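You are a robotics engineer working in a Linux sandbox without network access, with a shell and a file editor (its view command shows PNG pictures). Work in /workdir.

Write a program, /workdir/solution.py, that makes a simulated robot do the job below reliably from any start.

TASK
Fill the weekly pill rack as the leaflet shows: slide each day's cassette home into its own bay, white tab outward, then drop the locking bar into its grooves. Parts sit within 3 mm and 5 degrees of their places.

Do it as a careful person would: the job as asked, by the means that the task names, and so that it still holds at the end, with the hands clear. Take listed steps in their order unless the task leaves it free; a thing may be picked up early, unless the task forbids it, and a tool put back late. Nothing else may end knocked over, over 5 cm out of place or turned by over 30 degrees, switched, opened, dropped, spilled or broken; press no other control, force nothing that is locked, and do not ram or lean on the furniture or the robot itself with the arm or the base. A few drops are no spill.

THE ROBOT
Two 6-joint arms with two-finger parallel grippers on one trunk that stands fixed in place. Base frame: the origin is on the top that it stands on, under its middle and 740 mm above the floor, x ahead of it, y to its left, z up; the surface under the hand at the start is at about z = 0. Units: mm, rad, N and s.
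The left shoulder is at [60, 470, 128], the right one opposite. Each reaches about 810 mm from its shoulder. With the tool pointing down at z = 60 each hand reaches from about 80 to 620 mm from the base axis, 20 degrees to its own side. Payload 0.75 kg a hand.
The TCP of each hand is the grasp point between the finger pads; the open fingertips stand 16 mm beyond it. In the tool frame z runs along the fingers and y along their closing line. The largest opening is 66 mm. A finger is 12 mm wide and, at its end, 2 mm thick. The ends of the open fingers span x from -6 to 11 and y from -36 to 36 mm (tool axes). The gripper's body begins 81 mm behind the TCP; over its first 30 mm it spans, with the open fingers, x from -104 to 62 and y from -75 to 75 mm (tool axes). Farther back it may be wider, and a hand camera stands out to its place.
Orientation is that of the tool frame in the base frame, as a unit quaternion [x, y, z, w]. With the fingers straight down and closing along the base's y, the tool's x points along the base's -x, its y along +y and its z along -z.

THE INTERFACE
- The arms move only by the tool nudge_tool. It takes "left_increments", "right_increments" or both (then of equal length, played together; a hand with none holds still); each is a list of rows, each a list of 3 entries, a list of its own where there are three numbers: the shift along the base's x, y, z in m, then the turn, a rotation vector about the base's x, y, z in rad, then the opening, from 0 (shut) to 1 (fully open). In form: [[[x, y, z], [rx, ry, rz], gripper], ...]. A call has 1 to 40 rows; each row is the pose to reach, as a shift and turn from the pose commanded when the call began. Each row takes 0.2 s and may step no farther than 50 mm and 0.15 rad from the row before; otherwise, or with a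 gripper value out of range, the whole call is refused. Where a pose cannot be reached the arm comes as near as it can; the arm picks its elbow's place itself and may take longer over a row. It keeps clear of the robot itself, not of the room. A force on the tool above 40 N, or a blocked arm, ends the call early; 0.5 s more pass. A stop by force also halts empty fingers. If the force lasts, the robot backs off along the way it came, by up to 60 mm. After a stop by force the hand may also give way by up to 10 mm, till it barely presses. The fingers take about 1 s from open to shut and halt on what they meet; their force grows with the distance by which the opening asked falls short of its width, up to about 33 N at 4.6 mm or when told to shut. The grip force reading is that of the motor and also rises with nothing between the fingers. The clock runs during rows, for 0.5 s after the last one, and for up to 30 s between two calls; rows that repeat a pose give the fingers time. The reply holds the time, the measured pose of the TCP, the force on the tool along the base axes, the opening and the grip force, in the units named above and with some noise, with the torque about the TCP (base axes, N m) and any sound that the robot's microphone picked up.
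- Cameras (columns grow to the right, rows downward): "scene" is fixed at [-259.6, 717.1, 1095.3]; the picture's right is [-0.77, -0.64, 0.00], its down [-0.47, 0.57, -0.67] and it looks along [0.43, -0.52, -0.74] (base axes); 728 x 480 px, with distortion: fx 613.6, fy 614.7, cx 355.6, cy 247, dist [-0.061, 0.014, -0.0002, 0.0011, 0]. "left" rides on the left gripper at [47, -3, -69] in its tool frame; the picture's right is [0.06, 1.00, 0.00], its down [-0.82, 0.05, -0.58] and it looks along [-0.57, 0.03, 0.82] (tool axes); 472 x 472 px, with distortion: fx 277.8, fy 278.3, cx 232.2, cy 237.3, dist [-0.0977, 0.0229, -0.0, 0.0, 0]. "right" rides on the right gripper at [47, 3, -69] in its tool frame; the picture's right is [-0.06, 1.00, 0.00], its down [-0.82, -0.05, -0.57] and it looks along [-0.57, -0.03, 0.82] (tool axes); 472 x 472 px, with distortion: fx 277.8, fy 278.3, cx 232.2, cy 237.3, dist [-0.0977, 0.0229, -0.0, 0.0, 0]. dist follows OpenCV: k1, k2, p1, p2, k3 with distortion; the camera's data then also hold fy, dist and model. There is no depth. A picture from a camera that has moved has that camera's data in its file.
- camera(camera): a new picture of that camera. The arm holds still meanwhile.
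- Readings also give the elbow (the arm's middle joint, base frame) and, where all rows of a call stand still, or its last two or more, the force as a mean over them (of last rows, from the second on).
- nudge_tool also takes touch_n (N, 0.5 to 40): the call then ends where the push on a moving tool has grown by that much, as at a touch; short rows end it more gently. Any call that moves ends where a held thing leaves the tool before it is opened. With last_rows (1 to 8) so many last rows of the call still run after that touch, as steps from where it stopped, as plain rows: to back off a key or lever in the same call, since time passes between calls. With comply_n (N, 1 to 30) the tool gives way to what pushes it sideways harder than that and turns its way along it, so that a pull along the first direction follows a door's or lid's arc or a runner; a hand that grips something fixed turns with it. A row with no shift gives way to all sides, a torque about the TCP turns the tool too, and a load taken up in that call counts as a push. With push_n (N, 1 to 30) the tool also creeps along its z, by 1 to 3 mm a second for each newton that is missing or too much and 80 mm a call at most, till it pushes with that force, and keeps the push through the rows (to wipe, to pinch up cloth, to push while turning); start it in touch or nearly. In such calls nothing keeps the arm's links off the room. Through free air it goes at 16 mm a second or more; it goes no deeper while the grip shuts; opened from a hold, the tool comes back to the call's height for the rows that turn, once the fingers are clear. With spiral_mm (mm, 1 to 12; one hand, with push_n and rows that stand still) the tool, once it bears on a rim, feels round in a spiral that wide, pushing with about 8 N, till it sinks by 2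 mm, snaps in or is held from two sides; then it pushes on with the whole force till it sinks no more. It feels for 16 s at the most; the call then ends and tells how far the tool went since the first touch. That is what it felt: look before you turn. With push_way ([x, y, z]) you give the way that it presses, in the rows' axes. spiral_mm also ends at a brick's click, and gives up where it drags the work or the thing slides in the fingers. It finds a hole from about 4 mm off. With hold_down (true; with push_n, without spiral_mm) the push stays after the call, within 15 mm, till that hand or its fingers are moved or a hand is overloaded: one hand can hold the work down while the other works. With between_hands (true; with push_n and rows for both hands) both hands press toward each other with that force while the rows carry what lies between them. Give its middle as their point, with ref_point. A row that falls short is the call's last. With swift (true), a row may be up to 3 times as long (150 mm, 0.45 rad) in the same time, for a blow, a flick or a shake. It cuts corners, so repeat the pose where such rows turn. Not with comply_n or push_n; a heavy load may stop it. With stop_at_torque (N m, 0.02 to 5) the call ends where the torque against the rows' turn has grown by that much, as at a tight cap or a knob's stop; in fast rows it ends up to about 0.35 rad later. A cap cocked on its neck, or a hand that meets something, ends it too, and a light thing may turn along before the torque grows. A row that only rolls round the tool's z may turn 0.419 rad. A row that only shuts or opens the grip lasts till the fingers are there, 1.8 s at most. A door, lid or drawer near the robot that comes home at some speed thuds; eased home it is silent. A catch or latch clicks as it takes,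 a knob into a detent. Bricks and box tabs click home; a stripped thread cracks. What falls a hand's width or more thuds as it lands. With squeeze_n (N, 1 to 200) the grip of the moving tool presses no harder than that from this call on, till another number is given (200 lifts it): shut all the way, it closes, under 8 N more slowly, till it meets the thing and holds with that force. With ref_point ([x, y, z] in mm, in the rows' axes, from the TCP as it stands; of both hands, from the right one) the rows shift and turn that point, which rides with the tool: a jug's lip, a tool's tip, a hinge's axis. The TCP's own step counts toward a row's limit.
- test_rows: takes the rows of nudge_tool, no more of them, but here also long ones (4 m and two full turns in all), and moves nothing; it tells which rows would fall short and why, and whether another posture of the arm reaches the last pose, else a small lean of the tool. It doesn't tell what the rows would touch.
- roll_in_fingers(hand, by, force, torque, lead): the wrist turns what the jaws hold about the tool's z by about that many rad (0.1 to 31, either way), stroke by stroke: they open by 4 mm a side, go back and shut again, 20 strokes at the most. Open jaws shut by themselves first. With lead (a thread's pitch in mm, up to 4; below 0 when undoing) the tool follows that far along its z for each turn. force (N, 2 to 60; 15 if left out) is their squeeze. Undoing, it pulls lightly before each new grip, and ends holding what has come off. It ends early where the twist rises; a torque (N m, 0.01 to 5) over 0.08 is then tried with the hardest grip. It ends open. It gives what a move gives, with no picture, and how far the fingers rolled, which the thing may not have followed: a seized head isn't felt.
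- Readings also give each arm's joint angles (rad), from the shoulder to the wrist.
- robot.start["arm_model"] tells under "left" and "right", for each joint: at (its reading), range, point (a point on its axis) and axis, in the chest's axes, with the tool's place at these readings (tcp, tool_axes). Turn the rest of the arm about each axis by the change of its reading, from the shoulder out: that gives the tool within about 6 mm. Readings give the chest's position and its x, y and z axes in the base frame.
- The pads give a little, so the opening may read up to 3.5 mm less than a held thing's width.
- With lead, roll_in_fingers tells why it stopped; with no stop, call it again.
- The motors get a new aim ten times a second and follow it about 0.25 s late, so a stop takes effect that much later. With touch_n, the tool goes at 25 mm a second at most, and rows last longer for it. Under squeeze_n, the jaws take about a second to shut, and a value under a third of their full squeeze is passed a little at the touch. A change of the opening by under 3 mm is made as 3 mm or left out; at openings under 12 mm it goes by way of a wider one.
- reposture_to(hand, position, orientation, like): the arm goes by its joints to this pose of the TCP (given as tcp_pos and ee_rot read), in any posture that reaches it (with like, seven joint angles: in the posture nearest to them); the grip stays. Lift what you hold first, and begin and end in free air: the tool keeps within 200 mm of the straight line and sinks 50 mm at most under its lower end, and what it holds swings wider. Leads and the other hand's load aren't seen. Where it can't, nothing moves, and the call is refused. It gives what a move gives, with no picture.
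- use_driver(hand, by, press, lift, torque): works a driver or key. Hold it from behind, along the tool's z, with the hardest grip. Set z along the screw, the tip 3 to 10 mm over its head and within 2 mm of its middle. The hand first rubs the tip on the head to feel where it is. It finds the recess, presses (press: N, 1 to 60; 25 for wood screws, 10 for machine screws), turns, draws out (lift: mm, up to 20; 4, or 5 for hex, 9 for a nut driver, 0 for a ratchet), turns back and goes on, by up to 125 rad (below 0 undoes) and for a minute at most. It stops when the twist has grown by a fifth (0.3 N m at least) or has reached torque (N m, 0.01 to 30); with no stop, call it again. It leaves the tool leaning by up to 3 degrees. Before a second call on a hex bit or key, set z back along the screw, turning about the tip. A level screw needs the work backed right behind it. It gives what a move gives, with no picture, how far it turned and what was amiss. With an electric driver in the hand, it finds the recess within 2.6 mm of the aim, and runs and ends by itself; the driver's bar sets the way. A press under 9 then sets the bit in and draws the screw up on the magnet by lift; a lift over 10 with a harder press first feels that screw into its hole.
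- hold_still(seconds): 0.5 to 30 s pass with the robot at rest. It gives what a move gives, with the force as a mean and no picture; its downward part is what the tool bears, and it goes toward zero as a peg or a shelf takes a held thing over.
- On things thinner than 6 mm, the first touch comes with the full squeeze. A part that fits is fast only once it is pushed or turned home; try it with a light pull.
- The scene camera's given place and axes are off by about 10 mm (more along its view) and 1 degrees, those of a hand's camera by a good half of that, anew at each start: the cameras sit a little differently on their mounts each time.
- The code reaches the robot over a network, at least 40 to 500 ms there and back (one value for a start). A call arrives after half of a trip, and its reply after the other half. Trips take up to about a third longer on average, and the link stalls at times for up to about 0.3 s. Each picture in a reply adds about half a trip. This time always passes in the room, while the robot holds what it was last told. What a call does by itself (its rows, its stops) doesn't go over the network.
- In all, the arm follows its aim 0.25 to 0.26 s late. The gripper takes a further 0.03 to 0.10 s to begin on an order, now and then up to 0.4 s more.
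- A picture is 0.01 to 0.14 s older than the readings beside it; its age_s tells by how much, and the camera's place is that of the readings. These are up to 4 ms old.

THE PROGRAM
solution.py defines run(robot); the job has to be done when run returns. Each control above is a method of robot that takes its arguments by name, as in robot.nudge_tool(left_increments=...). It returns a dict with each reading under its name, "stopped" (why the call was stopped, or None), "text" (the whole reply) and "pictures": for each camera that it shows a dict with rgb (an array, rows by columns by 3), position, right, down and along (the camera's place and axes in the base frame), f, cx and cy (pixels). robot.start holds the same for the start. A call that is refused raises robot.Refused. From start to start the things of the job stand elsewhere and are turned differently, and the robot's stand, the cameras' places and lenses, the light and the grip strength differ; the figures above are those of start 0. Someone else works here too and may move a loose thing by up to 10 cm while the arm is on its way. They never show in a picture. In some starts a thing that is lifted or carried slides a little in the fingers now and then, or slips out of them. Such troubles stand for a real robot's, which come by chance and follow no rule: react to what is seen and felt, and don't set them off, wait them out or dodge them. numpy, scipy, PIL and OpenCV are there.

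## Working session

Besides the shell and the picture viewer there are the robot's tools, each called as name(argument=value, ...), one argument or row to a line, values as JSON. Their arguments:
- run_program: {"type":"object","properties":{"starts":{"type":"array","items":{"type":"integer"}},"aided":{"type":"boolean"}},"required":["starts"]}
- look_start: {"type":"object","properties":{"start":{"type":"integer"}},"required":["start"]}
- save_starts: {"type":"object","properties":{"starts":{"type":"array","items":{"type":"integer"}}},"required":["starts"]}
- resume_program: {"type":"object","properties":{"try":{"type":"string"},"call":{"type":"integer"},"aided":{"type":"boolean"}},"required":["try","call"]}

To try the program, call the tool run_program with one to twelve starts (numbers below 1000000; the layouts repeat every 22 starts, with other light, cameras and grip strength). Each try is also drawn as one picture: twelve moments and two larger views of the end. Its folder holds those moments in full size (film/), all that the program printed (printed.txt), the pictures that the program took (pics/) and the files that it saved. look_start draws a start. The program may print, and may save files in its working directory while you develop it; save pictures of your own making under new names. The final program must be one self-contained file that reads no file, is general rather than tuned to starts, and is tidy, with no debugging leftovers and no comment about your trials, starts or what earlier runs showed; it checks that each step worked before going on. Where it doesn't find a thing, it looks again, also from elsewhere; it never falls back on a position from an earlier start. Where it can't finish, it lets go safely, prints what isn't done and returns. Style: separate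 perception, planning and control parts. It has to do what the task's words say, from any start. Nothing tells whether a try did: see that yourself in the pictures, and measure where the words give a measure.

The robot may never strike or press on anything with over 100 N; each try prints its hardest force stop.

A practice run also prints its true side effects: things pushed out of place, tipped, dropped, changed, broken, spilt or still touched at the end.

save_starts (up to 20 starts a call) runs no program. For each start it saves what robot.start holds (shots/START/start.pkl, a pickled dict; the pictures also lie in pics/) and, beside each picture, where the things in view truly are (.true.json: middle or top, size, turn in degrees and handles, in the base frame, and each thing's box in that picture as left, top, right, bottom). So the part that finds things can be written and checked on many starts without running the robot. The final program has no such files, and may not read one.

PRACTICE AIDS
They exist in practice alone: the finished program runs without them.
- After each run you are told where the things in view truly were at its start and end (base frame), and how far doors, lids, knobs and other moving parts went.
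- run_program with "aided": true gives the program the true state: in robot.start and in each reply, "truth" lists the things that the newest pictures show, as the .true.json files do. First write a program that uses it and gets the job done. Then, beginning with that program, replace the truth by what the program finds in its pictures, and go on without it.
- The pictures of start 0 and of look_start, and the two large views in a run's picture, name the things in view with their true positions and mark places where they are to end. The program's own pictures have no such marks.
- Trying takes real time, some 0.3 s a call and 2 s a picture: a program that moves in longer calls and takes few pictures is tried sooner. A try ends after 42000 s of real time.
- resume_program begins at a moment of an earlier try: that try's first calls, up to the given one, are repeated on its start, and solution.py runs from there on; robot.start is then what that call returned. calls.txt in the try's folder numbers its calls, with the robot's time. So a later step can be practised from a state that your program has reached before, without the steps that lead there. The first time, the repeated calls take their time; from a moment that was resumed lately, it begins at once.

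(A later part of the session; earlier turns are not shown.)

```bash
cd /workdir && sed -n 620,1200p solution.py
```

```text
        """Pixels of points in the camera's frame; those behind it land far outside."""
        ray = points[..., :2] / np.maximum(points[..., 2:], 1e-3)
        radius2 = np.minimum((ray**2).sum(-1, keepdims=True), self.widest)
        return np.clip(ray * self._stretch(radius2) * self.focal + self.centre, -1e4, 1e4)

    def straighten(self, image):
        """The image as the pinhole would show it."""
        return cv2.remap(image, self.bent, None, cv2.INTER_LINEAR)

    def inside(self, pixels, border=3):
        return ((pixels > border) & (pixels < self.size - 1 - border)).all(-1)

    def sensitivity(self, points, directions):
        """How far points move along picture directions with a small motion of their thing."""
        pixels = self.project(points)
        by_shift = np.stack([((self.project(points + 0.01 * axis) - pixels) * directions).sum(1)
                             for axis in (X, Y, Z)], 1) / 0.01
        return np.c_[by_shift, np.cross(points, by_shift)]


class View:
    """A picture of a hand camera, with the joint readings that go with it."""

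    def __init__(self, hand, lens, model, picture, opening):
        self.hand, self.lens, self.model, self.opening = hand, lens, model, opening
        self.joints = model.built.backward(given_camera_pose(picture) @ inverse(model.given_mount))
        self.rgb = cv2.GaussianBlur(picture["rgb"].astype(np.float32), (0, 0), 0.7)
        self.grey = self.rgb.mean(2)
        self.blind = self.finger_mask()
        self.burnt = cv2.erode(np.uint8(self.grey > 244), square(5))  # no white edge shows there
        open_rgb = self.rgb[self.blind == 0]
        self.level = np.median(open_rgb.mean(1))
        self.white = np.median(open_rgb / (open_rgb.mean(1, keepdims=True) + 1), axis=0)
        reddish = cv2.GaussianBlur(self.rgb @ np.float32([0.6, 0.3, 0.1]), (0, 0), 0.4)
        paper = cv2.morphologyEx(reddish, cv2.MORPH_CLOSE, square(17))
        self.ink = 1 - reddish / np.maximum(paper, 20)

    def days(self):
        """For each pixel, the number of the day whose colour it has, or -1."""
        hue, saturation, value = cv2.split(cv2.cvtColor(self.rgb / self.white, cv2.COLOR_RGB2HSV))
        nearest = np.cos(np.radians(hue)[..., None] - list(HUES.values())).argmax(2)
        return np.where((saturation > 0.22) & (saturation * value > 0.1 * self.level), nearest, -1)

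    @property
    def camera(self):
        return self.model.camera(self.joints)

    def finger_mask(self):
        """1 where the fingers hide the view."""
        to_camera = inverse(self.model.mount)

        def beyond(a, b, inner):
            normal = np.cross(apply(to_camera, a), apply(to_camera, b))
            normal *= np.sign(normal @ apply(to_camera, inner))
            return self.lens.rays @ normal.astype(np.float32) > 0

        mask = False
        for side in (-1, 1):
            root, far, near, flank = finger_outline(self.opening, side)
            inner = (root + far + near + flank) / 4
            wedge = beyond(far, near, inner) & beyond(near, flank, inner)
            mask |= beyond(root, far, inner) & (wedge | beyond(*FINGER_ROOT, root))
        return cv2.dilate(mask.astype(np.uint8), square(7))

    def colour(self, hue):
        """How strongly each pixel leans toward a hue; zero for white, grey and black."""
        weights = np.cos(hue - np.radians([0, 120, 240])) / self.white
        return self.rgb @ weights.astype(np.float32)

    def warmth(self):
        """Red less blue, whatever the shade; the grey bar is cooler than the grey table."""
        rgb = cv2.GaussianBlur(self.rgb / self.white, (0, 0), 0.6)
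        return np.clip((rgb[..., 0] - rgb[..., 2]) / (rgb.mean(2) + 5), -0.3, 0.3)

    def channel(self, name):
        if name == BAR:
            return 2 * self.level * self.warmth + 0.5 * self.grey
        return self.colour(HUES[name]) if name in DAYS else self.grey

    def unlike(self, points):
        """How far each pixel's colour is from the one seen at some points."""
        pixels = self.lens.project(points)
        colour = np.median(sample(self.rgb, pixels[None, self.lens.inside(pixels)])[0], axis=0)
        return np.linalg.norm(self.rgb - colour, axis=2) / np.float32(np.sqrt(3))

    def shows(self, pixels):
        return self.lens.inside(pixels) & (sample(self.blind, pixels[None])[0] == 0)


@dataclass
class Fit:
    """A thing's pose in the camera's frame, and how well the picture bears it out."""

    pose: np.ndarray
    information: np.ndarray
    seen: float = 0.0  # part of its edges that are in view
    matched: float = 0.0  # part of those that were found
    likeness: float = 0.0  # of its print, if it has one
    roughness: float = 0.2  # how far the model may be from the real thing

    @property
    def merit(self):
        return self.matched + self.likeness

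    def covariance(self):
        floor = carried(spread(self.roughness, self.roughness / 120), self.pose)
        return np.linalg.inv(0.1 * self.information + np.linalg.inv(spread(200, 1.0))) + floor


def covered(points, covers):
    """Which points in the camera's frame lie behind other things, given as (pose, boxes)."""
    hidden = np.zeros(len(points), bool)
    for where, boxes in covers:
        back = inverse(where)
        hidden |= behind_boxes(apply(back, points), back[:3, 3], boxes)
    return hidden


def edges_in_view(view, shape, where, covers=()):
    """Points, pixels, picture normals and expected signs of the visible edge samples."""
    eye = inverse(where)[:3, 3]
    facing = np.einsum("nkc,nc->nk", shape.faces, eye - shape.points)
    chosen = (facing.prod(1) <= 0) & ~behind_boxes(shape.points, eye, grown(shape.boxes, -0.15))
    points = apply(where, shape.points[chosen])
    pixels = view.lens.project(points)
    along, rising = (view.lens.project(points + 0.5 * way[chosen] @ where[:3, :3].T) - pixels
                     for way in (shape.along, shape.rising))
    length = np.linalg.norm(along, axis=1)
    normals = np.c_[-along[:, 1], along[:, 0]] / (length[:, None] + 1e-9)
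    signs = np.sign((rising * normals).sum(1))
    ok = view.shows(pixels) & (length > 0.08) & ~covered(points, covers)
    if shape.printed:
        ok &= sample(view.burnt, pixels[None])[0] == 0
    return points[ok], pixels[ok], normals[ok], signs[ok], ok.sum() / max(len(ok), 1)


def edge_offsets(view, image, pixels, normals, signs, reach):
    """Distance along each normal to the likeliest edge; NaN where there is none."""
    steps = np.arange(-reach - 1, reach + 1.01, 0.5)
    line = pixels[:, None] + steps[:, None] * normals[:, None]
    aside = normals[:, None, ::-1] * (-1.2, 1.2)
    profile = sum(sample(image, line + k * aside) for k in (-1, 0, 1)) / 3
    slope = (profile[:, 2:] - profile[:, :-2]) * signs[:, None] / view.level
    before, here, after = slope[:, :-2], slope[:, 1:-1], slope[:, 2:]
    peak = (here >= before) & (here > after) & (here > 0.015)
    peak &= sample(view.blind, line[:, 2:-2]) == 0
    merit = peak * np.sqrt(np.clip(here, 0, 0.15)) * np.exp(-1.4 * (steps[2:-2] / reach) ** 2)
    best = np.arange(len(pixels)), merit.argmax(1)
    curve = np.minimum(before[best] - 2 * here[best] + after[best], -1e-9)
    offsets = steps[2:-2][best[1]] + 0.25 * (before[best] - after[best]) / curve
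    return np.where(merit[best] > 0, offsets, np.nan)


def meet_plane(rays, plane):
    """Where a camera's rays meet a frame's x-y plane: the spots on it, and the rays' lengths."""
    camera = inverse(plane).astype(np.float32)
    ways = rays @ camera[:3, :3].T
    length = -camera[2, 3] / np.minimum(ways[..., 2], -1e-3)
    return ways[..., :2] * length[..., None] + camera[:2, 3], length


def print_residuals(view, ink, where, blur, covers):
    """Compare a print with the picture: sensitivities, residuals and likeness."""
    lens, plane = view.lens, where @ ink.frame
    spots, length = meet_plane(lens.rays, plane)
    on_print = (np.abs(spots) < ink.half - 1.5).all(2) & (length > 0) & (view.blind == 0)
    on_print = cv2.erode(on_print.astype(np.uint8), square(5))
    left, top, width, height = cv2.boundingRect(on_print)
    if min(width, height) < 10:
        return None
    part = np.s_[top:top + height, left:left + width]
    spots = meet_plane(lens.fine_rays[2 * top:2 * (top + height), 2 * left:2 * (left + width)],
                       plane)[0]
    drawn = cv2.resize(sample(ink.image, (spots + ink.half) / ink.step - 0.5), (width, height),
                       interpolation=cv2.INTER_AREA)
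    drawn = cv2.GaussianBlur(drawn, (0, 0), np.hypot(1.1, blur))
    usable = on_print[part].astype(np.float32)
    seen = view.ink[part] * usable
    if blur:
        seen = cv2.GaussianBlur(seen, (0, 0), blur)
    slope = np.dstack([cv2.Sobel(drawn, -1, 1, 0), cv2.Sobel(drawn, -1, 0, 1)]) / 8
    chosen = (usable > 0) & ((np.linalg.norm(slope, axis=2) > 0.012 / (1 + blur)) | (drawn > 0.1))
    points = (lens.rays[part][chosen] * length[part][chosen, None]).astype(float)
    free = ~covered(points, covers)
    if free.sum() < 100:
        return None
    drawn, seen = (v[chosen][free] - v[chosen][free].mean() for v in (drawn, seen))
    likeness = drawn @ seen / (np.linalg.norm(drawn) * np.linalg.norm(seen) + 1e-9)
    gain = max(likeness, 0.5) * seen.std() / drawn.std() + 1e-6
    return lens.sensitivity(points[free], slope[chosen][free]), seen / gain - drawn, likeness


def robust_step(terms, prior, drift):
    """The motion that best explains some residuals, and the information that they hold.

    A seventh unknown takes up the glare that shifts all edges toward their darker side.
    """
    step = np.zeros(7)
    for _ in range(3):
        information, pull = np.diag([0] * 6 + [1 / GLARE**2]), np.r_[prior @ drift, 0]
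        for slopes, misses, weight, scale in terms:
            weights = weight / (1 + ((misses + slopes @ step) / scale) ** 2)
            information += slopes.T @ (slopes * weights[:, None])
            pull += slopes.T @ (weights * misses)
        step = -np.linalg.solve(information + np.pad(prior, (0, 1)), pull)
    shared = information[6, :6]
    return step[:6], information[:6, :6] - np.outer(shared, shared) / information[6, 6]


def fit_shape(view, shape, image, guess, uncertainty, reach=6, covers=()):
    """Refine a pose in the camera's frame from coarse to fine, starting `reach` pixels off."""
    fit = Fit(guess, np.zeros((6, 6)))
    prior = np.linalg.inv(uncertainty)
    for radius in [r for r in (28, 20, 14, 10, 8, 6, 4, 3) if r <= reach] + [2, 2, 2]:
        points, pixels, normals, signs, fit.seen = edges_in_view(view, shape, fit.pose, covers)
        terms, blur = [], (radius - 2) / 2
        if len(points) >= 8:
            offsets = edge_offsets(view, image, pixels, normals, signs, radius)
            found = ~np.isnan(offsets)
            fit.matched = np.sum(np.abs(offsets[found]) < 1.3) / len(offsets)
            slopes = np.c_[view.lens.sensitivity(points, normals), signs]
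            terms.append((slopes[found], -offsets[found], 1.0, max(0.4, radius / 5)))
        printed = shape.printed and print_residuals(view, shape.pattern, fit.pose, blur, covers)
        fit.likeness = printed[2] if printed else 0.0
        if printed:
            terms.append((np.pad(printed[0], ((0, 0), (0, 1))), printed[1], 12 * (1 + blur) ** 2, 0.15))
        if not terms:
            return Fit(guess, np.zeros((6, 6)))
        step, fit.information = robust_step(terms, prior, to_motion(fit.pose @ inverse(guess)))
        fit.pose = from_motion(step) @ fit.pose
    return fit


def fit_thing(view, name, guess, uncertainty, reach=6, covers=(), plain_ground=True):
    image = view.channel(name)
    if name == BAR and not plain_ground:
        image = view.unlike(apply(guess, np.linspace((-90, 0, 6), (90, 0, 6), 40)))
    fit = fit_shape(view, SHAPES[name], image, guess, uncertainty, reach, covers)
    fit.roughness = {RACK: 0.2 if fit.seen > 0.35 else 0.5, LEAFLET: 3.0}.get(name, 0.7)
    return fit


def fit_fingers(view):
    """The tool's pose in its camera's frame, from the outline of the fingers."""
    view.blind[:] = 0
    shape, guess = finger_shape(view.opening), inverse(view.model.mount)
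    starts = [shift(x, y) @ guess for x, y in itertools.product((-4, 0, 4), repeat=2)]
    fits = [fit_shape(view, shape, view.grey, start, spread(4, 0.009), 20) for start in starts]
    return max(fits, key=lambda fit: fit.matched)


# ======================================================================================
# Perception: finding a thing whose place is not known
# ======================================================================================

WORK_AREA = box((-20, 700), (-700, 700), (-50, 400))
ON_TABLE = np.diag([30, 30, 0.1, 0.002, 0.002, 0.3]) ** 2  # what is known of a thing lying flat
ASKEW = spread(10, 0.15)  # and of one that has fallen on something
ROUGHLY = spread(6, 0.06)  # how well a search places a thing
# A cassette's body or its window also fit the other way round, the bar's rod also when it lies.
LOOKALIKES = {BAR: [rolled(BAR, roll) for roll in (1.57, -1.57)], **dict.fromkeys(
    DAYS, [flat_pose(0, y, np.pi) for y in (TAIL + NOSE, LABEL_END + NOSE - RIM)])}


def search(view, camera, image, pattern, step, trials, reach, count):
    """The best poses of a pattern in an image that is zero where it tells nothing.

    Each trial pose is varied within the pattern's plane by up to `reach` along x and y.
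    """
    straight = view.lens.straighten(np.where(view.blind, 0, image).astype(np.float32))
    template = pattern.coarse(step)
    border = np.round(np.array(reach) / step).astype(int)
    size = template.shape[::-1] + 2 * border
    from_cells = np.c_[step * X, step * Y, np.r_[(1 - size) * step / 2, 0]]
    chequer = 0.03 * (np.indices(size[::-1], np.float32).sum(0) % 2)  # keeps blanks from matching
    found = []
    for trial in trials:
        plane = inverse(camera) @ trial @ pattern.frame
        warp = view.lens.pinhole @ (plane[:3, :3] @ from_cells + np.outer(plane[:3, 3], Z))
        flat = cv2.warpPerspective(straight, warp, tuple(size),
                                   flags=cv2.INTER_LINEAR | cv2.WARP_INVERSE_MAP)
        scores = cv2.matchTemplate(flat + chequer, template, cv2.TM_CCOEFF_NORMED)
        for _ in range(count):
            _, score, _, cell = cv2.minMaxLoc(scores)
            cv2.circle(scores, cell, 10, -1, -1)
            slide = shift(*(cell - border) * step)
            found.append((score, trial @ pattern.frame @ slide @ inverse(pattern.frame)))
    best = []
    for score, where in sorted(found, key=lambda item: -item[0]):
        if score > 0.3 and len(best) < count and box_distance(where[:3, 3], WORK_AREA) < 0:
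            if all(remoteness(other, where) > 25 for other in best):
                best.append(where)
    return best


def middle_of_view(camera):
    """A spot on the table in the middle of what a hand camera sees well."""
    ahead = camera[:2, 2] / np.linalg.norm(camera[:2, 2])
    return camera[:2, 3] + 0.6 * camera[2, 3] * ahead


def rack_guesses(view, camera):
    trials = [flat_pose(*middle_of_view(camera), yaw) for yaw in np.radians(np.arange(0, 360, 4))]
    return search(view, camera, view.ink, SHAPES[RACK].pattern, 2.5, trials, (280, 280), 5)


def leaflet_guesses(view, camera):
    """The leaflet stands ahead of the robot and faces it."""
    trials = [flat_pose(0, camera[1, 3], yaw) @ shift(0, distance)
              for yaw in np.radians(np.arange(-120, -59, 4))
              for distance in np.arange(max(camera[0, 3] + 150, 400), 800, 12)]
    return search(view, camera, view.ink, SHAPES[LEAFLET].pattern, 4, trials, (400, 12), 2)


def bar_guesses(view, camera):
    coded = np.round(128 + 400 * np.where(view.blind, 0, view.warmth)).astype(np.uint8)
    coolness = np.clip((cv2.medianBlur(coded, 81) - np.float32(coded)) / 100, 0, 0.3)
    coolness *= cv2.dilate(np.uint8(view.days >= 0), square(7)) == 0
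    trials = [flat_pose(*middle_of_view(camera), yaw) for yaw in np.radians(np.arange(0, 180, 2))]
    return search(view, camera, coolness, SHAPES[BAR].pattern, 2.5, trials, (300, 300), 4)


def colour_patches(view, camera, day):
    """The patches of a day's colour in the work area: a mask, and their spots on the table."""
    spots, length = meet_plane(view.lens.rays, inverse(camera) @ shift(z=CASSETTE_TOP / 2))
    near = (spots > WORK_AREA[0, :2]).all(2) & (spots < WORK_AREA[1, :2]).all(2)
    mask = (view.days == DAYS.index(day)) & near & (view.blind == 0)
    mask = cv2.morphologyEx(mask.astype(np.uint8), cv2.MORPH_CLOSE, square(5))
    patches = []
    for contour in cv2.findContours(mask, cv2.RETR_EXTERNAL, cv2.CHAIN_APPROX_SIMPLE)[0]:
        hull = cv2.convexHull(contour)[:, 0]
        cv2.fillConvexPoly(mask, hull, 1)
        outline = spots[hull[:, 1], hull[:, 0]]
        if len(hull) > 3 and 200 < cv2.contourArea(outline) < 12000:
            patches.append((cv2.contourArea(outline), cv2.minAreaRect(outline)[0]))
    return mask, [spot for _, spot in sorted(patches, reverse=True)[:3]]


def cassette_guesses(view, camera, day):
    """From the side a cassette shows as a patch, from above as a label with a thin rim."""
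    mask, spots = colour_patches(view, camera, day)
    tint = np.clip(view.channel(day) / view.level, 0, 0.3)
    guesses = []
    for spot in spots:
        trials = [flat_pose(*spot, yaw) for yaw in np.radians(np.arange(0, 360, 6))]
        for guess in search(view, camera, mask, SHAPES[day].pattern, 2, trials[:30], (50, 50), 1):
            guesses += [guess, guess @ LOOKALIKES[day][0]]
        guesses += search(view, camera, tint, CASSETTE_LID, 2, trials, (60, 60), 1)
    return guesses


def guesses_for(name, view, camera):
    if name in DAYS:
        return cassette_guesses(view, camera, name)
    return {RACK: rack_guesses, LEAFLET: leaflet_guesses, BAR: bar_guesses}[name](view, camera)


def fallen_guesses(name, guess, camera):
    """Poses of a part that has fallen anyhow which look much like a guess on the table."""
    sight = camera[:3, 3] - guess[:3, 3]
    steep = 0.07 if name == BAR else 0.22
    rests = ((0, 0), (0, 30), (steep, 11), (-steep, 11), (2 * steep, 22), (-2 * steep, 22))
    rolls = (0, 0.5, -0.5, 1.57, -1.57) + (np.pi,) * (name != BAR)
    return [shift(*raised * sight / sight[2]) @ guess @ rolled(name, roll, tilt)
            for roll in rolls for tilt, raised in (rests[:2] if roll > 2 else rests)]


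def values_at(view, image, where, corners, covers):
    """Picture values over a flat patch of a thing; none unless a fair part of it shows."""
    points = apply(where, box_points(box(*corners), 1.5))
    pixels = view.lens.project(points)
    pixels = pixels[view.shows(pixels) & ~covered(points, covers)]
    return sample(image, pixels[None])[0] if len(pixels) > 0.3 * len(points) else np.zeros(0)


def label_at_tail(view, day, where, covers):
    """Whether a cassette's top is coloured at the tail and clear beyond; None if it is hidden."""
    label, window = (values_at(view, view.channel(day), where, ((-10, 10), ys, [CASSETTE_TOP] * 2),
                               covers)
                     for ys in ((TAIL + 1, LABEL_END - 1), (LABEL_END + 4, NOSE - 5)))
    if not (label.size and window.size):
        return None
    return bool(np.percentile(label, 65) > max(1.7 * np.percentile(window, 65), 0.1 * view.level))


def lid_elsewhere(view, day, where, covers):
    """Whether a cassette's one pale face, its lid, is not the one that a pose has it to be."""
    colour = view.channel(day)
    whole = values_at(view, colour, where, grown(SHAPES[day].boxes[0], -1).T, covers)
    for quarter in range(4) if whole.size else ():
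        height = CASSETTE_TOP / 2 + CASSETTE_HALF if quarter % 2 else CASSETTE_TOP
        face = where @ rolled(day, quarter * np.pi / 2) @ shift(z=height)
        middle = values_at(view, colour, face, ((-5, 5), (LABEL_END + 4, 30), (0, 0)), covers)
        eye = inverse(face)[:3, 3]
        if middle.size and eye[2] > 0.25 * np.linalg.norm(eye):
            if (np.median(middle) < 0.45 * np.percentile(whole, 95)) != (quarter == 0):
                return True
    return False


def cool_on_table(view, where, covers):
    """Whether a bar's rod is cooler all along than what is on both sides of it, and no lighter."""
    lines = [((-115, 115), (y, y), (z, z)) for y, z in ((0, ROD_TOP / 2), (-24, 0), (24, 0))]
    rod, *sides = (values_at(view, view.warmth, where, line, covers) for line in lines)
    if not all(values.size for values in (rod, *sides)):
        return False
    shade, *around = (np.median(values_at(view, view.grey, where, line, covers)) for line in lines)
    return (np.percentile(rod, 80) < min(map(np.median, sides)) - 0.02 and np.median(rod) > -0.29
            and shade < 1.05 * max(around))


def looks_like(view, name, where, covers):
    if name == BAR:
        return any(cool_on_table(view, where @ rolled(BAR, roll), covers) for roll in (0, 1.57, -1.57))
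    return name not in DAYS or label_at_tail(view, name, where, covers)


def convincing(name, fit, foretold=False):
    """The rack's edges alone will do where the map has foretold them to less than a bay."""
    if name == RACK and foretold and fit.seen > 0.05 and (
            fit.matched > 0.6 + 0.2 * fit.seen or fit.merit > 1.1 and fit.likeness > 0.62):
        return True
    if SHAPES[name].printed:
        return fit.likeness > (0.85 if name == RACK else 0.6)
    return fit.matched > (0.65 if name == BAR else 0.55) and fit.seen > 0.4


# ======================================================================================
# Map
# ======================================================================================

ENCODER_JITTER = spread(0.25, 0.001)


class Map:
    """One Kalman filter over both arms' errors and the poses of all things.

    Its state also holds the error of the newest view alone, which the encoders' coarse
    steps cause.  A thing's part of the state is a small motion in the thing's own frame.
    """

    def __init__(self, models):
        self.models, self.poses = models, {}
        sizes = {**dict.fromkeys(HANDS, 18), "view": 6, **dict.fromkeys(SHAPES, 6)}
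        ends = np.cumsum(list(sizes.values()))
        self.slots = {key: slice(end - size, end) for (key, size), end in zip(sizes.items(), ends)}
        self.covariance = np.zeros((ends[-1], ends[-1]))
        self.view, self.jitter = None, np.zeros(6)
        for hand in HANDS:
            self._reset(hand, np.diag(ArmModel.ERROR_SIZES**2))

    def _reset(self, key, covariance):
        slot = self.slots[key]
        self.covariance[slot], self.covariance[:, slot] = 0, 0
        self.covariance[slot, slot] = covariance

    def put(self, name, where, uncertainty):
        """Enter a thing anew; the uncertainty is given along the base's axes."""
        self.poses[name] = where
        self._reset(name, carried(uncertainty, pose(where[:3, :3].T)))

    def forget(self, name):
        self.poses.pop(name, None)

    def loosen(self, name, mm, rad):
        """Allow for a thing having been nudged along the table."""
        slot = self.slots[name]
        self.covariance[slot, slot] += np.diag([mm, mm, 0, 0, 0, rad]) ** 2

    def distrust(self):
        """Keep all estimates, but take them as no better than first guesses."""
        for hand in HANDS:
            self._reset(hand, np.diag(np.r_[ArmModel.ERROR_SIZES[:12] ** 2,
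                                            self.covariance.diagonal()[self.slots[hand]][12:]]))
        for name, where in self.poses.items():
            self.put(name, where, ON_TABLE / 4)

    def begin_view(self, view):
        self.view, self.jitter = view, np.zeros(6)
        self._reset("view", ENCODER_JITTER)
        slot = self.slots[view.hand]
        drift = 0.01 * ArmModel.ERROR_SIZES * (np.arange(18) < 12)
        self.covariance[slot, slot] += np.diag(drift**2)

    def camera(self):
        """The best estimate of the newest view's camera pose."""
        return self.view.camera @ from_motion(self.jitter)

    def _observe_thing(self, name):
        camera, by_errors = self.view.model.camera_sensitivity(self.view.joints)
        where = inverse(camera @ from_motion(self.jitter)) @ self.poses[name]
        slopes = np.zeros((6, len(self.covariance)))
        slopes[:, self.slots[self.view.hand]] = -by_errors
        slopes[:, self.slots["view"]] = -np.eye(6)
        slopes[:, self.slots[name]] = adjoint(where)
        return where, slopes

    def _observe_fingers(self):
        slopes = np.zeros((6, len(self.covariance)))
        slopes[:, self.slots[self.view.hand]][:, 12:] = -np.eye(6)
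        return inverse(self.view.model.mount), slopes

    def expect(self, name):
        """A thing's pose in the newest view's camera frame, and the covariance of that."""
        where, slopes = self._observe_thing(name)
        return where, slopes @ self.covariance @ slopes.T

    def surprise(self, name, fit):
        """Squared Mahalanobis distance of a fit from what is expected."""
        where, uncertainty = self.expect(name)
        miss = to_motion(fit.pose @ inverse(where))
        return miss @ np.linalg.solve(uncertainty + fit.covariance(), miss)

    def supposing(self, name, where, uncertainty):
        """A copy of the map, not to be updated, in which a thing is entered anew."""
        trial = copy.copy(self)
        trial.poses, trial.covariance = dict(self.poses), self.covariance.copy()
        trial.put(name, where, uncertainty)
        return trial

    def _advance(self, step):
        for hand, model in self.models.items():
            model.set_errors(model.errors + step[self.slots[hand]])
        self.jitter = self.jitter + step[self.slots["view"]]
        for name in self.poses:
            self.poses[name] = self.poses[name] @ from_motion(step[self.slots[name]])

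    def _update(self, observe, fit):
        moved, noise = np.zeros(len(self.covariance)), fit.covariance()
        for _ in range(3):
            where, slopes = observe()
            shared = slopes @ self.covariance
            gain = np.linalg.solve(shared @ slopes.T + noise, shared).T
            total = gain @ (to_motion(fit.pose @ inverse(where)) + slopes @ moved)
            self._advance(total - moved)
            moved = total
        self.covariance -= gain @ shared
        self.covariance = (self.covariance + self.covariance.T) / 2

    def add_thing(self, name, fit):
        self._update(lambda: self._observe_thing(name), fit)

    def add_fingers(self, fit):
        self._update(self._observe_fingers, fit)


class Watcher:
    """Keeps the map up to date with each picture, and finds what is missing from it."""

    SURPRISING = 30.0  # a fit that is this far from the map means that the thing has moved
    IN_HAND = np.diag([0.4, 0.2, 0.5, 0.004, 0.02, 0.004]) ** 2  # how a held thing slides, in tool axes

    def __init__(self, world):
        self.world = world
        self.loose = list(SHAPES)  # the things that are neither in a hand nor in the rack
        self.hints = {}  # spots where a missing thing may be
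        self.doubted = set()  # things to look for anew once the hands are empty
        self.lost = set()  # parts that may have fallen
        self.bar_facing, self.bar_in = X, False
        self.load = []  # the thing in the hand that took the newest picture, as a cover

    def covers(self, name):
        to_camera = inverse(self.world.camera())
        return self.load + [(to_camera @ where, SHAPES[other].boxes)
                            for other, where in self.world.poses.items() if other != name]

    def lose(self, name):
        """Take a thing off the map, and look for it first where it was."""
        self.lost |= {name} & set(PARTS)
        if name in self.world.poses:
            self.hints[name] = [self.world.poses.pop(name)[:2, 3]]

    def see(self, held=None, in_hand=None):
        """Take in the newest view; returns the names of the things that it showed."""
        to_camera = inverse(self.world.view.model.mount)
        self.load = [(to_camera @ in_hand, grown(SHAPES[held].boxes, 1.5))] if held else []
        known = [name for name in self.loose if name in self.world.poses]
        seen = {name for name in known if self._follow(name)}
        return seen | {name for name in self.loose
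```

```bash
cd /workdir && sed -n 1200,1700p solution.py
```

```text
        return seen | {name for name in self.loose
                       if name not in self.world.poses and self._find(name)}

    def _share_in_view(self, name, where):
        """How much of a thing the newest view would show, and how far away that is."""
        view, points = self.world.view, apply(where, SHAPES[name].marks)
        shown = view.shows(view.lens.project(points)) & ~covered(points, self.covers(name))
        return shown.mean(), points[shown], np.linalg.norm(points.mean(0))

    def _clear(self, name, where):
        """Whether the newest view is near and steep enough to tell a thing by."""
        share, _, distance = self._share_in_view(name, where)
        if SHAPES[name].printed:
            return share > 0.3
        return share > 0.45 and distance < min(500, 2.2 * self.world.camera()[2, 3])

    def _fit(self, name, starts, uncertainty, reaches):
        leeway, covers = 4 * uncertainty + carried(spread(1, 0.01), starts[0]), self.covers(name)
        if name == RACK and self.bar_in:
            covers.append((starts[0] @ shift(0, GROOVE, FLOOR), grown(SHAPES[BAR].boxes, 1.5)))

        def best(starts, reaches):
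            return max((fit_thing(self.world.view, name, start, leeway, reach, covers)
                        for start in starts for reach in reaches), key=lambda fit: fit.merit)

        fit = best(starts, reaches)
        if name == BAR and fit.matched > 0.3:  # most of its edges also fit when it is off lengthwise
            fit = best([fit.pose @ shift(x) for x in (0, -8, 8, -18, 18, -32, 32)], [10])
        if name in PARTS and fit.matched > 0.4:
            other = best([fit.pose @ change for change in LOOKALIKES[name]], [8])
            if other.matched > fit.matched + 0.08 and other.seen > 0.8 * fit.seen:
                fit = other
        return fit

    def _follow(self, name):
        world, view = self.world, self.world.view
        where, uncertainty = world.expect(name)
        share, points, distance = self._share_in_view(name, where)
        if share < (0.025 if name == RACK else 0.4) or distance > 600:
            return False
        slopes = view.lens.sensitivity(points[::10], np.full((len(points[::10]), 2), 0.7))
        reach = 3 + 3 * np.sqrt(((slopes @ uncertainty) * slopes).sum(1).max())
        foretold = reach < 0.6 * BAY_PITCH * view.lens.focal[0] / distance
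        if share < 0.15 and not foretold:  # a glimpse of the rack also fits one bay along
            return False
        fit = self._fit(name, [where], uncertainty, {np.clip(reach, 6, 12), np.clip(reach, 6, 28)})
        if reach > 20 and not convincing(name, fit):
            tilts = itertools.product((-0.05, 0, 0.05), repeat=2)
            fit = self._fit(name, [turn(0, a) @ turn(1, b) @ where for a, b in tilts], uncertainty, [12])
        outlined = convincing(name, fit, foretold)
        if outlined and self._orient(name, fit) and self._enter(name, fit):
            return True
        if share > 0.3 and self._find(name):
            return True
        if share > 0.8 and distance < 350 and reach < 12 and not outlined:
            self.doubted.add(name)
        return False

    def _orient(self, name, fit):
        """Roll a fallen cassette's fit over if its lid asks for that; False if lid or label belie it."""
        if name not in DAYS or not self._clear(name, fit.pose):
            return True
        view, covers = self.world.view, self.covers(name)
        if (self.world.camera() @ fit.pose)[2, 2] > 0.8:
            return label_at_tail(view, name, fit.pose, covers) is not False
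        if lid_elsewhere(view, name, fit.pose, covers):
            fit.pose = fit.pose @ rolled(name, np.pi)
        return not lid_elsewhere(view, name, fit.pose, covers)

    def _find(self, name):
        view, camera, covers = self.world.view, self.world.camera(), self.covers(name)
        guesses, found = guesses_for(name, view, camera), []
        if name == BAR:
            guesses = [guess @ turn(2, np.pi * (guess[:3, 1] @ self.bar_facing < 0))
                       for guess in guesses]
        for guess in guesses:
            where, uncertainty = self.world.supposing(name, guess, ON_TABLE / 50).expect(name)
            leeway = np.linalg.inv(np.linalg.inv(uncertainty) + np.linalg.inv(carried(ROUGHLY, where)))
            fit = self._fit(name, [where], leeway / 2, (10, 20))
            if convincing(name, fit) and looks_like(view, name, fit.pose, covers):
                if self._clear(name, fit.pose):
                    found.append(fit)
                elif name not in DAYS:
                    self.hints.setdefault(name, []).append((camera @ fit.pose)[:2, 3])
        if name in self.lost and not any(fit.matched > 0.8 for fit in found):
            found += self._fallen(name, guesses)
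        if found and self._enter(name, max(found, key=lambda fit: fit.merit)):
            return True
        if name in DAYS:
            self.hints.setdefault(name, []).extend(colour_patches(view, camera, name)[1][:1])
        return False

    def _fallen(self, name, guesses):
        """Fits of a part that need not lie flat or upright."""
        camera, found = self.world.camera(), []
        for guess in guesses:
            starts = [inverse(camera) @ where for where in fallen_guesses(name, guess, camera)]
            if np.linalg.norm(starts[0][:3, 3]) < 400:
                uncertainty = carried(ASKEW / 4, starts[0])
                fit = self._fit(name, starts, uncertainty, [14])
                fit = self._fit(name, [fit.pose], uncertainty, [8])
                if self._may_be_askew(name, fit) and self._orient(name, fit) and (
                        name != BAR or looks_like(self.world.view, name, fit.pose, self.covers(name))):
                    found.append(fit)
        return found

    def _may_be_askew(self, name, fit):
        lowest = apply(self.world.camera() @ fit.pose, SHAPES[name].skin)[:, 2].min()
        return (name in PARTS and fit.matched > 0.65 and fit.seen > 0.5 and -8 < lowest < 42
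                and np.linalg.norm(fit.pose[:3, 3]) < 400)

    def _enter(self, name, fit):
        """Add a fit to the map: of the thing where it was, else flat on the table, else askew."""
        world = self.world
        if name not in world.poses or world.surprise(name, fit) > self.SURPRISING:
            seen = world.camera() @ fit.pose
            if world.supposing(name, footprint(seen), ON_TABLE).surprise(name, fit) < self.SURPRISING:
                world.put(name, footprint(seen), ON_TABLE)
            elif self._may_be_askew(name, fit):
                world.put(name, seen, ASKEW)
            else:
                return False
        world.add_thing(name, fit)
        self.hints.pop(name, None)
        self.lost.discard(name)
        self.doubted.discard(name)
        if name == BAR:
            self.bar_facing = footprint(world.poses[BAR])[:3, 1]
        return True

    def in_hand(self, name, before):
        """The held thing's pose in the tool frame by the newest view, or None."""
        view = self.world.view
        to_camera, self.load = inverse(view.model.mount), []

        def merit(fit):
            return fit.matched - remoteness(to_camera @ before, fit.pose) / 400

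        def best(starts, leeway, reach):
            leeway = carried(leeway * self.IN_HAND, to_camera @ shift(*PADS))
            return max((fit_thing(view, name, to_camera @ start, leeway, reach, self.covers(name), plain)
                        for start in starts for plain in {True, name != BAR}), key=merit)

        fit = best([before], 1, 6)
        if fit.matched < 0.8:
            slides = itertools.product((0, 4, 8, 12, 16), (0, 0.15, -0.15, 0.35, -0.35))
            slid = best([shift(*PADS + z * Z) @ turn(1, angle) @ shift(*-PADS) @ before
                         for z, angle in slides], 40, 10)
            if merit(slid) > merit(fit) + 0.07 and slid.seen > 0.7 * fit.seen:
                fit = slid
        return view.model.mount @ fit.pose if fit.matched > 0.6 else None

    def in_bay(self, day, depths):
        """A cassette's pose in the rack's frame, looked for at these depths of its bay."""
        view, rack = self.world.view, inverse(self.world.camera()) @ self.world.poses[RACK]
        covers, found = self.covers(day), []
        for depth in depths:
            where = rack @ shift(bay_x(day), depth, FLOOR)
            play = (0.7, 4, 0.2, 0.002, 0.002, 0.015) if depth > MOUTH else (2, 4, 0.7, 0.015, 0.002, 0.04)
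            fit = fit_thing(view, day, where, carried(np.diag(play) ** 2, where), 8, covers)
            if fit.matched > 0.55 and (
                    depth > -15 or label_at_tail(view, day, fit.pose, covers) is not False):
                found.append((fit.matched * fit.seen, inverse(rack) @ fit.pose))
        return max(found, key=lambda item: item[0])[1] if found else None

    def in_grooves(self):
        """The bar's pose in the rack's frame, looked for all the way up its grooves."""
        rack = inverse(self.world.camera()) @ self.world.poses[RACK]
        guided = np.diag([1, 1.5, 3, 0.05, 0.04, 0.01]) ** 2
        places = [rack @ shift(0, GROOVE, z) for z in np.linspace(FLOOR, POST_TOP, 5)]
        fit = max((fit_thing(self.world.view, BAR, where, carried(guided, where), 10,
                             self.covers(BAR), plain_ground=False) for where in places),
                  key=lambda fit: fit.merit)
        return inverse(rack) @ fit.pose if fit.matched > 0.5 else None


# ======================================================================================
# Planning
# ======================================================================================

ROBOT_BOXES = np.array([box((-80, 50), (-50, 50), (0, 70)), box((-200, 30), (-30, 30), (70, 700))])
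ARM_FOOT = (70, 82, 170, 200), (126, 52, 52, 0)  # heights and radii that the robot keeps a hand out of
HAND_POINTS = np.concatenate([box_points(box((-104, 62), (-75, 75), (-140, -81)), 25),
                              box_points(box((28, 78), (-24, 24), (-100, -56)), 17),
                              box_points(box((-50, 50), (-45, 45), (-260, -140)), 35)])
CARRY_HEIGHT, TRAVEL_HEIGHT = 42.0, 64.0  # of a load's underside, and of empty fingertips
HOVER, STROKE_HOVER = 54.0, 40.0  # above a grasp and a push, for the last look
OPEN_X = 250.0  # halfway between the robot and the leaflet
LANE = box((-150, 150), (-205, MOUTH), (0, 50))  # in the rack's frame, to be kept free
FIXTURES = ("robot", "arm foot", LEAFLET)
LEEWAYS = (0, 3, 5.5, 8)  # by how much a tight grasp may cut into the room that is asked for
ENTRY_YAW, SLID_IN = 0.17, 32.0  # how a cassette enters its bay, and how far in it is let go
BAR_LEAN, SEATED = 0.28, POST_TOP - FLOOR


@functools.lru_cache(64)
def hand_points(opening):
    """Points on the gripper, in the tool frame; the first 24 are on the fingers' ends."""
    fingers = [(x, side * (opening / 2 + y), FINGERTIP[2] - h)
               for h in (0, 6, 13, 21, 30, 40, 52, 66, 82) for side in (-1, 1)
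               for x in np.linspace(-1 - 0.37 * h, 10 + 0.25 * h, 4)
               for y in np.linspace(0, 2 + 0.47 * h, 3)]
    return np.r_[fingers, HAND_POINTS]


def swing(model, start, end, parts):
    """Poses on the way from one tool pose to another, going round the shoulder."""
    first, last = model.joints(start), model.joints(end)
    foot = apply(model.base, model.built.shoulder)[:2]
    tools = np.array([model.tool(first + part * (last - first)) for part in parts])
    radii = np.interp(parts, (0, 1), [np.linalg.norm(p[:2, 3] - foot) for p in (start, end)])
    outward = tools[:, :2, 3] - foot
    tools[:, :2, 3] = foot + outward * (radii / np.linalg.norm(outward, axis=1))[:, None]
    tools[:, 2, 3] = np.interp(parts, (0, 1), (start[2, 3], end[2, 3]))
    return list(tools)


def way_up(tool):
    """Poses that lift opened fingers off a thing; one above the other, they first draw aside."""
    aside = shift(*-44 * tool[2, 1] * tool[:2, 1]) @ tool
    return [shift(z=2) @ aside] * bool(abs(tool[2, 1]) > 0.3) + [shift(z=HOVER) @ aside]


def width_of(name):
    return 2 * (SIGN_HALF if name == BAR else CASSETTE_HALF)


@dataclass
class Grasp:
    tool: np.ndarray  # in the thing's frame, as the fingers close
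    held: np.ndarray  # the same once the pads have squared the thing up
    laid: np.ndarray  # the thing's pose over its place as it is let go
    width: float
    fits: bool  # whether the thing can be put into the rack with it
    cost: float

    @property
    def release(self):
        """The opening that lets go; a tilted thing stays between the fingers till it has tipped."""
        return self.width + (12 if self.laid[2, 2] > 0.99 else 7)


def upright_grasps(name):
    spots = [(0, 0, SIGN_LOW - 2)] if name == BAR else [
        (0, -19, 5), (0, 2, 5), (0, 24, 5), (0, 40, 5), (0, -34, 11)]
    for (k, spot), about, pitch, roll in itertools.product(
            enumerate(spots), (0, 1), (0, 0.2, -0.2, 0.45, -0.45),
            (0, 0.14, -0.14, 0.26, -0.26, 0.38, -0.38)):
        held = tool_pose(spot, np.pi / 2 + about * np.pi, pitch)
        leaning = shift(0, 0, 14 * abs(roll)) @ shift(*spot) @ turn(1, roll) @ pose(held[:3, :3])
        yield Grasp(leaning @ shift(*-FINGERTIP), held @ shift(*-FINGERTIP), np.eye(4), width_of(name),
                    k == 0 and not about and not roll and abs(pitch) < 0.3,
                    2 * abs(pitch) + 8 * abs(roll) + 0.1 * about + 0.05 * k**3)


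def righting_grasps(name):
    """Grasps of a part that has fallen over; it is let go past the point where it tips back."""
    if name == BAR:
        ways = [(turn(0, side * tilt), (0, 0, SIGN_LOW + 4), np.eye(4), -side * (tilt - 0.8),
                 width_of(BAR)) for side in (-1, 1) for tilt in (0.95, 1.05)]
    else:
        rolls = ((1.57, 0.7, CASSETTE_TOP), (-1.57, -0.7, CASSETTE_TOP), (np.pi, 2.13, width_of(name)))
        ways = [(np.eye(4), (0, y, 9), rolled(name, -fallen), roll, width)
                for fallen, roll, width in rolls for y in (2, -19, 24)]
    for (tilt, spot, frame, roll, width), about in itertools.product(ways, (0, 1)):
        tool = (frame @ shift(*spot) @ tilt @ tool_pose((0, 0, 0), np.pi / 2 + about * np.pi)
                @ shift(*-FINGERTIP))
        laid = rolled(name, roll)
        laid = shift(z=-apply(laid, SHAPES[name].skin)[:, 2].min()) @ laid
        yield Grasp(tool, tool, laid, width, False, 2.0)


@functools.cache
def grasps_of(name):
    """The ways to take a thing, the plainest first."""
    return sorted([*upright_grasps(name), *righting_grasps(name)], key=lambda grasp: grasp.cost)


def lead_side(day):
    """The side of the nose's corner that enters first; the tail swings to the same side."""
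    return (1, -1, 1, -1, 1, 1, -1)[DAYS.index(day)]


def at_bay(day, depth, aside=0.0, height=0.0, yaw=0.0, dip=0.02):
    """A cassette's pose in the rack's frame, by the middle of its nose's lower edge."""
    side = lead_side(day)
    return (shift(bay_x(day) + side * aside, MOUTH + depth, FLOOR + height)
            @ turn(2, side * yaw) @ turn(0, -dip) @ shift(0, -NOSE))


def at_grooves(sunk, across=0.3, lean=0.0, along=0.0):
    """The bar's pose in the rack's frame; it leans about the grooves' upper front edge."""
    return (shift(along, GROOVE - GROOVE_HALF + across, POST_TOP) @ turn(0, lean)
            @ shift(0, ROD_HALF, -sunk))


def fitting_poses(name):
    """The poses in the rack's frame through which a held thing is put in."""
    if name == BAR:
        return [at_grooves(-20, 9, BAR_LEAN), at_grooves(3, -2, BAR_LEAN), at_grooves(SEATED)]
    return [at_bay(name, -12, -1, 40, ENTRY_YAW), at_bay(name, -12, -1, 1, ENTRY_YAW),
            at_bay(name, -6, -2, 0, ENTRY_YAW), at_bay(name, 6, 2, 0, ENTRY_YAW),
            at_bay(name, SLID_IN)]


class Stroke:
    """A push with shut fingers along the y of a frame on a thing.

    Places along it are those of the fingers' leading edge.  The hand leans away from what
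    it pushes; `backward` has it push with the side that bears the camera.
    """

    def __init__(self, frame, lean, backward):
        heading, edge, taper = (-np.pi / 2, 9, 0.25) if backward else (np.pi / 2, -1, 0.37)
        self.frame = frame
        self.tool = (tool_pose((0, 0, 0), heading, -lean if backward else lean)
                     @ shift(-edge, 0, -FINGERTIP[2]))
        self.heel = 10 * np.sin(lean)  # how much lower the trailing edge is
        self.recess = np.tan(lean - np.arctan(taper))  # of the leading face, per mm of height
        self.start = self.end = self.height = 0.0

    def under_cover(self):
        """How far the edge is past the cover's rim when the leading face meets that."""
        return min(self.recess * (z - self.height) for z in (CEILING, RACK_TOP))

    def at(self, y, raised=0.0):
        return self.frame @ shift(0, y, self.height + raised) @ self.tool


def tail_strokes(day, depth):
    """Ways to push a cassette along its bay by its tail face, with the depth that each reaches."""
    for way in ((0.6, False), (0.5, False), (0.55, True), (0.35, False), (0.25, True),
                (0.15, False), (0.05, True), (0, False)):
        stroke = Stroke(shift(0.97 * bay_x(day)), *way)
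        stroke.height = FLOOR + stroke.heel + TAB_TOP + 4
        reached = min(HOME, MOUTH + stroke.under_cover() - TAIL)
        stroke.start, stroke.end = depth + TAB_END - 6, reached + TAIL + 1
        yield stroke, reached


def cassette_strokes(day, depth):
    """Ways to push a cassette home: by its tail face, or by its tab for the last bit."""
    yield from (stroke for stroke, reached in tail_strokes(day, depth) if reached > depth + 5)
    for way in ((0.22, False), (0.1, True), (0.2, True)) if depth > HOME - 14 else ():
        stroke = Stroke(shift(0.97 * bay_x(day)), *way)
        stroke.height = FLOOR + stroke.heel + 1.3
        stroke.start, stroke.end = depth + TAB_END - 6, HOME + TAB_END + 1
        yield stroke


def contacts_of(name):
    """Frames on a thing's sides, with y pointing in, at which it can be shoved."""
    if name == RACK:
        front, back, half, xs, ys = MOUTH, RACK_BACK, COVER_HALF, (-96, -50, 0, 50, 96), (-15, 15, 50)
    else:
        front, back, half, xs, ys = TAIL, NOSE, CASSETTE_HALF, (0,), (-32, 4, 40)
    return ([flat_pose(x, y, yaw) for x in xs for y, yaw in ((front, 0), (back, np.pi))]
            + [flat_pose(side * half, y, side * np.pi / 2) for y in ys for side in (-1, 1)]
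            + [flat_pose(side * GROOVE_END, POST_BACK, np.pi) for side in (-1, 1) if name == RACK])


def shove_strokes(name, contact, length):
    for way in ((0.3, False), (0.2, True), (0.1, False), (0, True), (-0.15, False), (-0.25, True)):
        stroke = Stroke(contact, *way)
        stroke.height = RACK_TOP - 9 if name == RACK else CASSETTE_TOP / 2
        touch = min(stroke.recess * 10, 0)
        stroke.start, stroke.end = touch - 11, touch + length
        yield stroke


def shoved(name, contact, length):
    """Where a shove leaves a thing, in its own frame, if the fingers don't slide on it."""
    radius, where = 110 if name == RACK else 45, np.eye(4)
    step = contact[:3, 1] * length / 5
    for _ in range(5):
        across = np.cross(Z, where[:3, :3] @ contact[:3, 3])
        spin = across @ step / (radius**2 + across @ across)
        where = shift(*step - spin * across) @ where @ turn(2, spin)
    return where


def bay_viewpoints(x):
    """Tool poses in the rack's frame that show the mouths of the bays about an x."""
    for y, pitch, aside in itertools.product((-90, -70), (0.25, 0.05, -0.15), (0, 0.4, -0.4)):
        yield tool_pose((x + 20 * aside, y, 58), np.pi / 2 + aside, pitch) @ shift(*-FINGERTIP)


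class Planner:
    """Chooses hands, grasps, places and ways.  `spare` scales the margins that are asked for."""

    def __init__(self, models, poses):
        self.models, self.poses = models, poses
        self.feet = np.array([model.built.shoulder[:2] for model in models.values()])

    def supposing(self, name, where, without=()):
        poses = {other: self.poses[other] for other in self.poses if other not in without}
        return Planner(self.models, {**poses, name: where})

    # ---- reach and room ----

    def reaches(self, hand, tool, spare=1.0):
        model = self.models[hand]
        joints, limits = model.joints(tool), model.built.limits
        straightness = joints[2] + model.errors[2] - model.built.kink
        return (joints[4] > 0.3 and straightness > 0.15 + 0.2 * spare
                and (np.abs(joints - limits.mean(1)) < np.ptp(limits, axis=1) / 2 - 0.06 * spare).all())

    def gaps(self, points, ignore=()):
        """The distance of points from each thing, up to 60 mm."""
        radii = np.linalg.norm(points[:, :2] - self.feet[:, None], axis=2)
        gaps = {"robot": box_distance(points[:, None], ROBOT_BOXES).min(),
                "arm foot": (radii - np.interp(points[:, 2], *ARM_FOOT)).min()}
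        for name, where in self.poses.items():
            if name not in ignore:
                local, shape = apply(inverse(where), points), SHAPES[name]
                near = local[box_distance(local, shape.bounds) < 60]
                gaps[name] = box_distance(near[:, None], shape.boxes).min() if len(near) else 60.0
        return gaps

    def clearance(self, points, ignore=()):
        return min(self.gaps(points, ignore).values())

    def passes(self, hand, tools, points, spare=0.7, ignore=()):
        return all(self.reaches(hand, tool, spare) for tool in tools) and all(
            self.clearance(apply(tool, points), ignore) > 2 + 2 * spare**3 for tool in tools)

    # ---- ways ----

    def _raised(self, hand, tool, points, height, aside):
        """The tool lifted to a height, taken aside into the open, and drawn in till it reaches."""
        tool = shift(np.clip(OPEN_X - tool[0, 3], -aside, aside), 0,
                     max(0, height - apply(tool, points)[:, 2].min())) @ tool
        inward = self.models[hand].built.shoulder[:2] - tool[:2, 3]
        steps = (shift(*k * inward / np.linalg.norm(inward)) @ tool for k in range(0, 160, 8))
        return next((step for step in steps if self.reaches(hand, step, 0.1)), tool)

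    def _way(self, hand, vias):
        return [tool for a, b in zip(vias, vias[1:]) for tool in swing(
            self.models[hand], a, b, np.linspace(0, 1, 2 + int(remoteness(a, b) / 12)))]

    def _detours(self, hand, start, end, load):
        """Poses to pass through so that a load is mostly over the bare table, the best first."""
        def cost(middle):
            way = self._way(hand, [start, *middle, end])
            below = np.array([apply(tool, load) for tool in way]) * (1, 1, 0) + 3 * Z
            over = sum((box_distance(apply(inverse(where), below), SHAPES[name].bounds) < 10).mean(1)
                       for name, where in self.poses.items())
            return np.sum(1 + 25 * over)

        halfway = swing(self.models[hand], start, end, [0.5])[0]
        vias = [shift(x, y) @ halfway for x, y in itertools.product(range(-200, 201, 50), repeat=2)]
        return sorted([()] + [(via,) for via in vias if self.reaches(hand, via)], key=cost)[:6]

    def route(self, hand, start, end, points, load=None):
        """Tool poses to swing through: up, across clear of everything, and down."""
        ends = [self.gaps(apply(tool, points)) for tool in (start, end)]
        tries = []
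        if load is not None:
            tries += itertools.product([18], self._detours(hand, start, end, load[::7]), [0],
                                       (CARRY_HEIGHT, 52, TRAVEL_HEIGHT))
        tries += itertools.product((18, 8), [()], (0, 70, 140), (TRAVEL_HEIGHT, 90, 140, 200, 280))
        for margin, middle, aside, height in tries:
            stops = [(start, 0), (start, aside), *((via, 0) for via in middle), (end, aside), (end, 0)]
            vias = [self._raised(hand, tool, points, height, by) for tool, by in stops]
            needed = {name: min(margin, ends[0][name] - 2, ends[1][name] - 2)
                      if name in FIXTURES else margin for name in ends[0]}
            if all(self.reaches(hand, via, 0) for via in vias[2:-2]) and all(
                    gap > needed[name] for tool in self._way(hand, vias)
                    for name, gap in self.gaps(apply(tool, points)).items()):
                return vias + [end]
        raise Trouble(f"no free way for the {hand} hand")

    # ---- looking ----

    def viewpoints(self, hand, spot, distance, normal):
        """Tool poses from which the camera sees a spot on a face between the fingers."""
        model = self.models[hand]
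        bearing = np.arctan2(*(spot - model.built.shoulder)[1::-1])
        in_tool = apply(model.mount, distance * np.array([0, -0.05, 1]))
        ways = itertools.product((0, 0.4, -0.4, 0.8, -0.8, 1.3, -1.3), (-0.25, 0, 0.25, 0.5, -0.45))
        for aside, pitch in sorted(ways, key=lambda way: abs(way[0]) + 1.5 * abs(way[1] + 0.1)):
            tool = tool_pose(spot, bearing + aside, pitch) @ shift(*-in_tool)
            placed = apply(tool, hand_points(FULL_OPENING))
            if (abs((tool @ model.mount)[:3, 2] @ normal) > 0.4
                    and self.reaches(hand, tool) and placed[:, 2].min() > HOVER
                    and self.clearance(placed) > 15 and self._keeps_off_leaflet(placed)):
                yield tool

    def _keeps_off_leaflet(self, points):
        """Until the leaflet is found, the hands stay near the robot or above its height."""
        unknown = box((440, 2000), (-2000, 2000), (0, LEAFLET_TOP + 20))
        return LEAFLET in self.poses or box_distance(points, unknown).min() > 0

    def rack_viewpoints(self, hands, x, spare=0.7):
        tools = (self.poses[RACK] @ tool for tool in bay_viewpoints(x))
        return ((hand, tool) for tool in tools for hand in hands
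                if self.passes(hand, [tool], hand_points(FULL_OPENING), spare))

    # ---- grasps and places ----

    def opening_for(self, hand, name, tool, spare=1.0, leeway=0):
```

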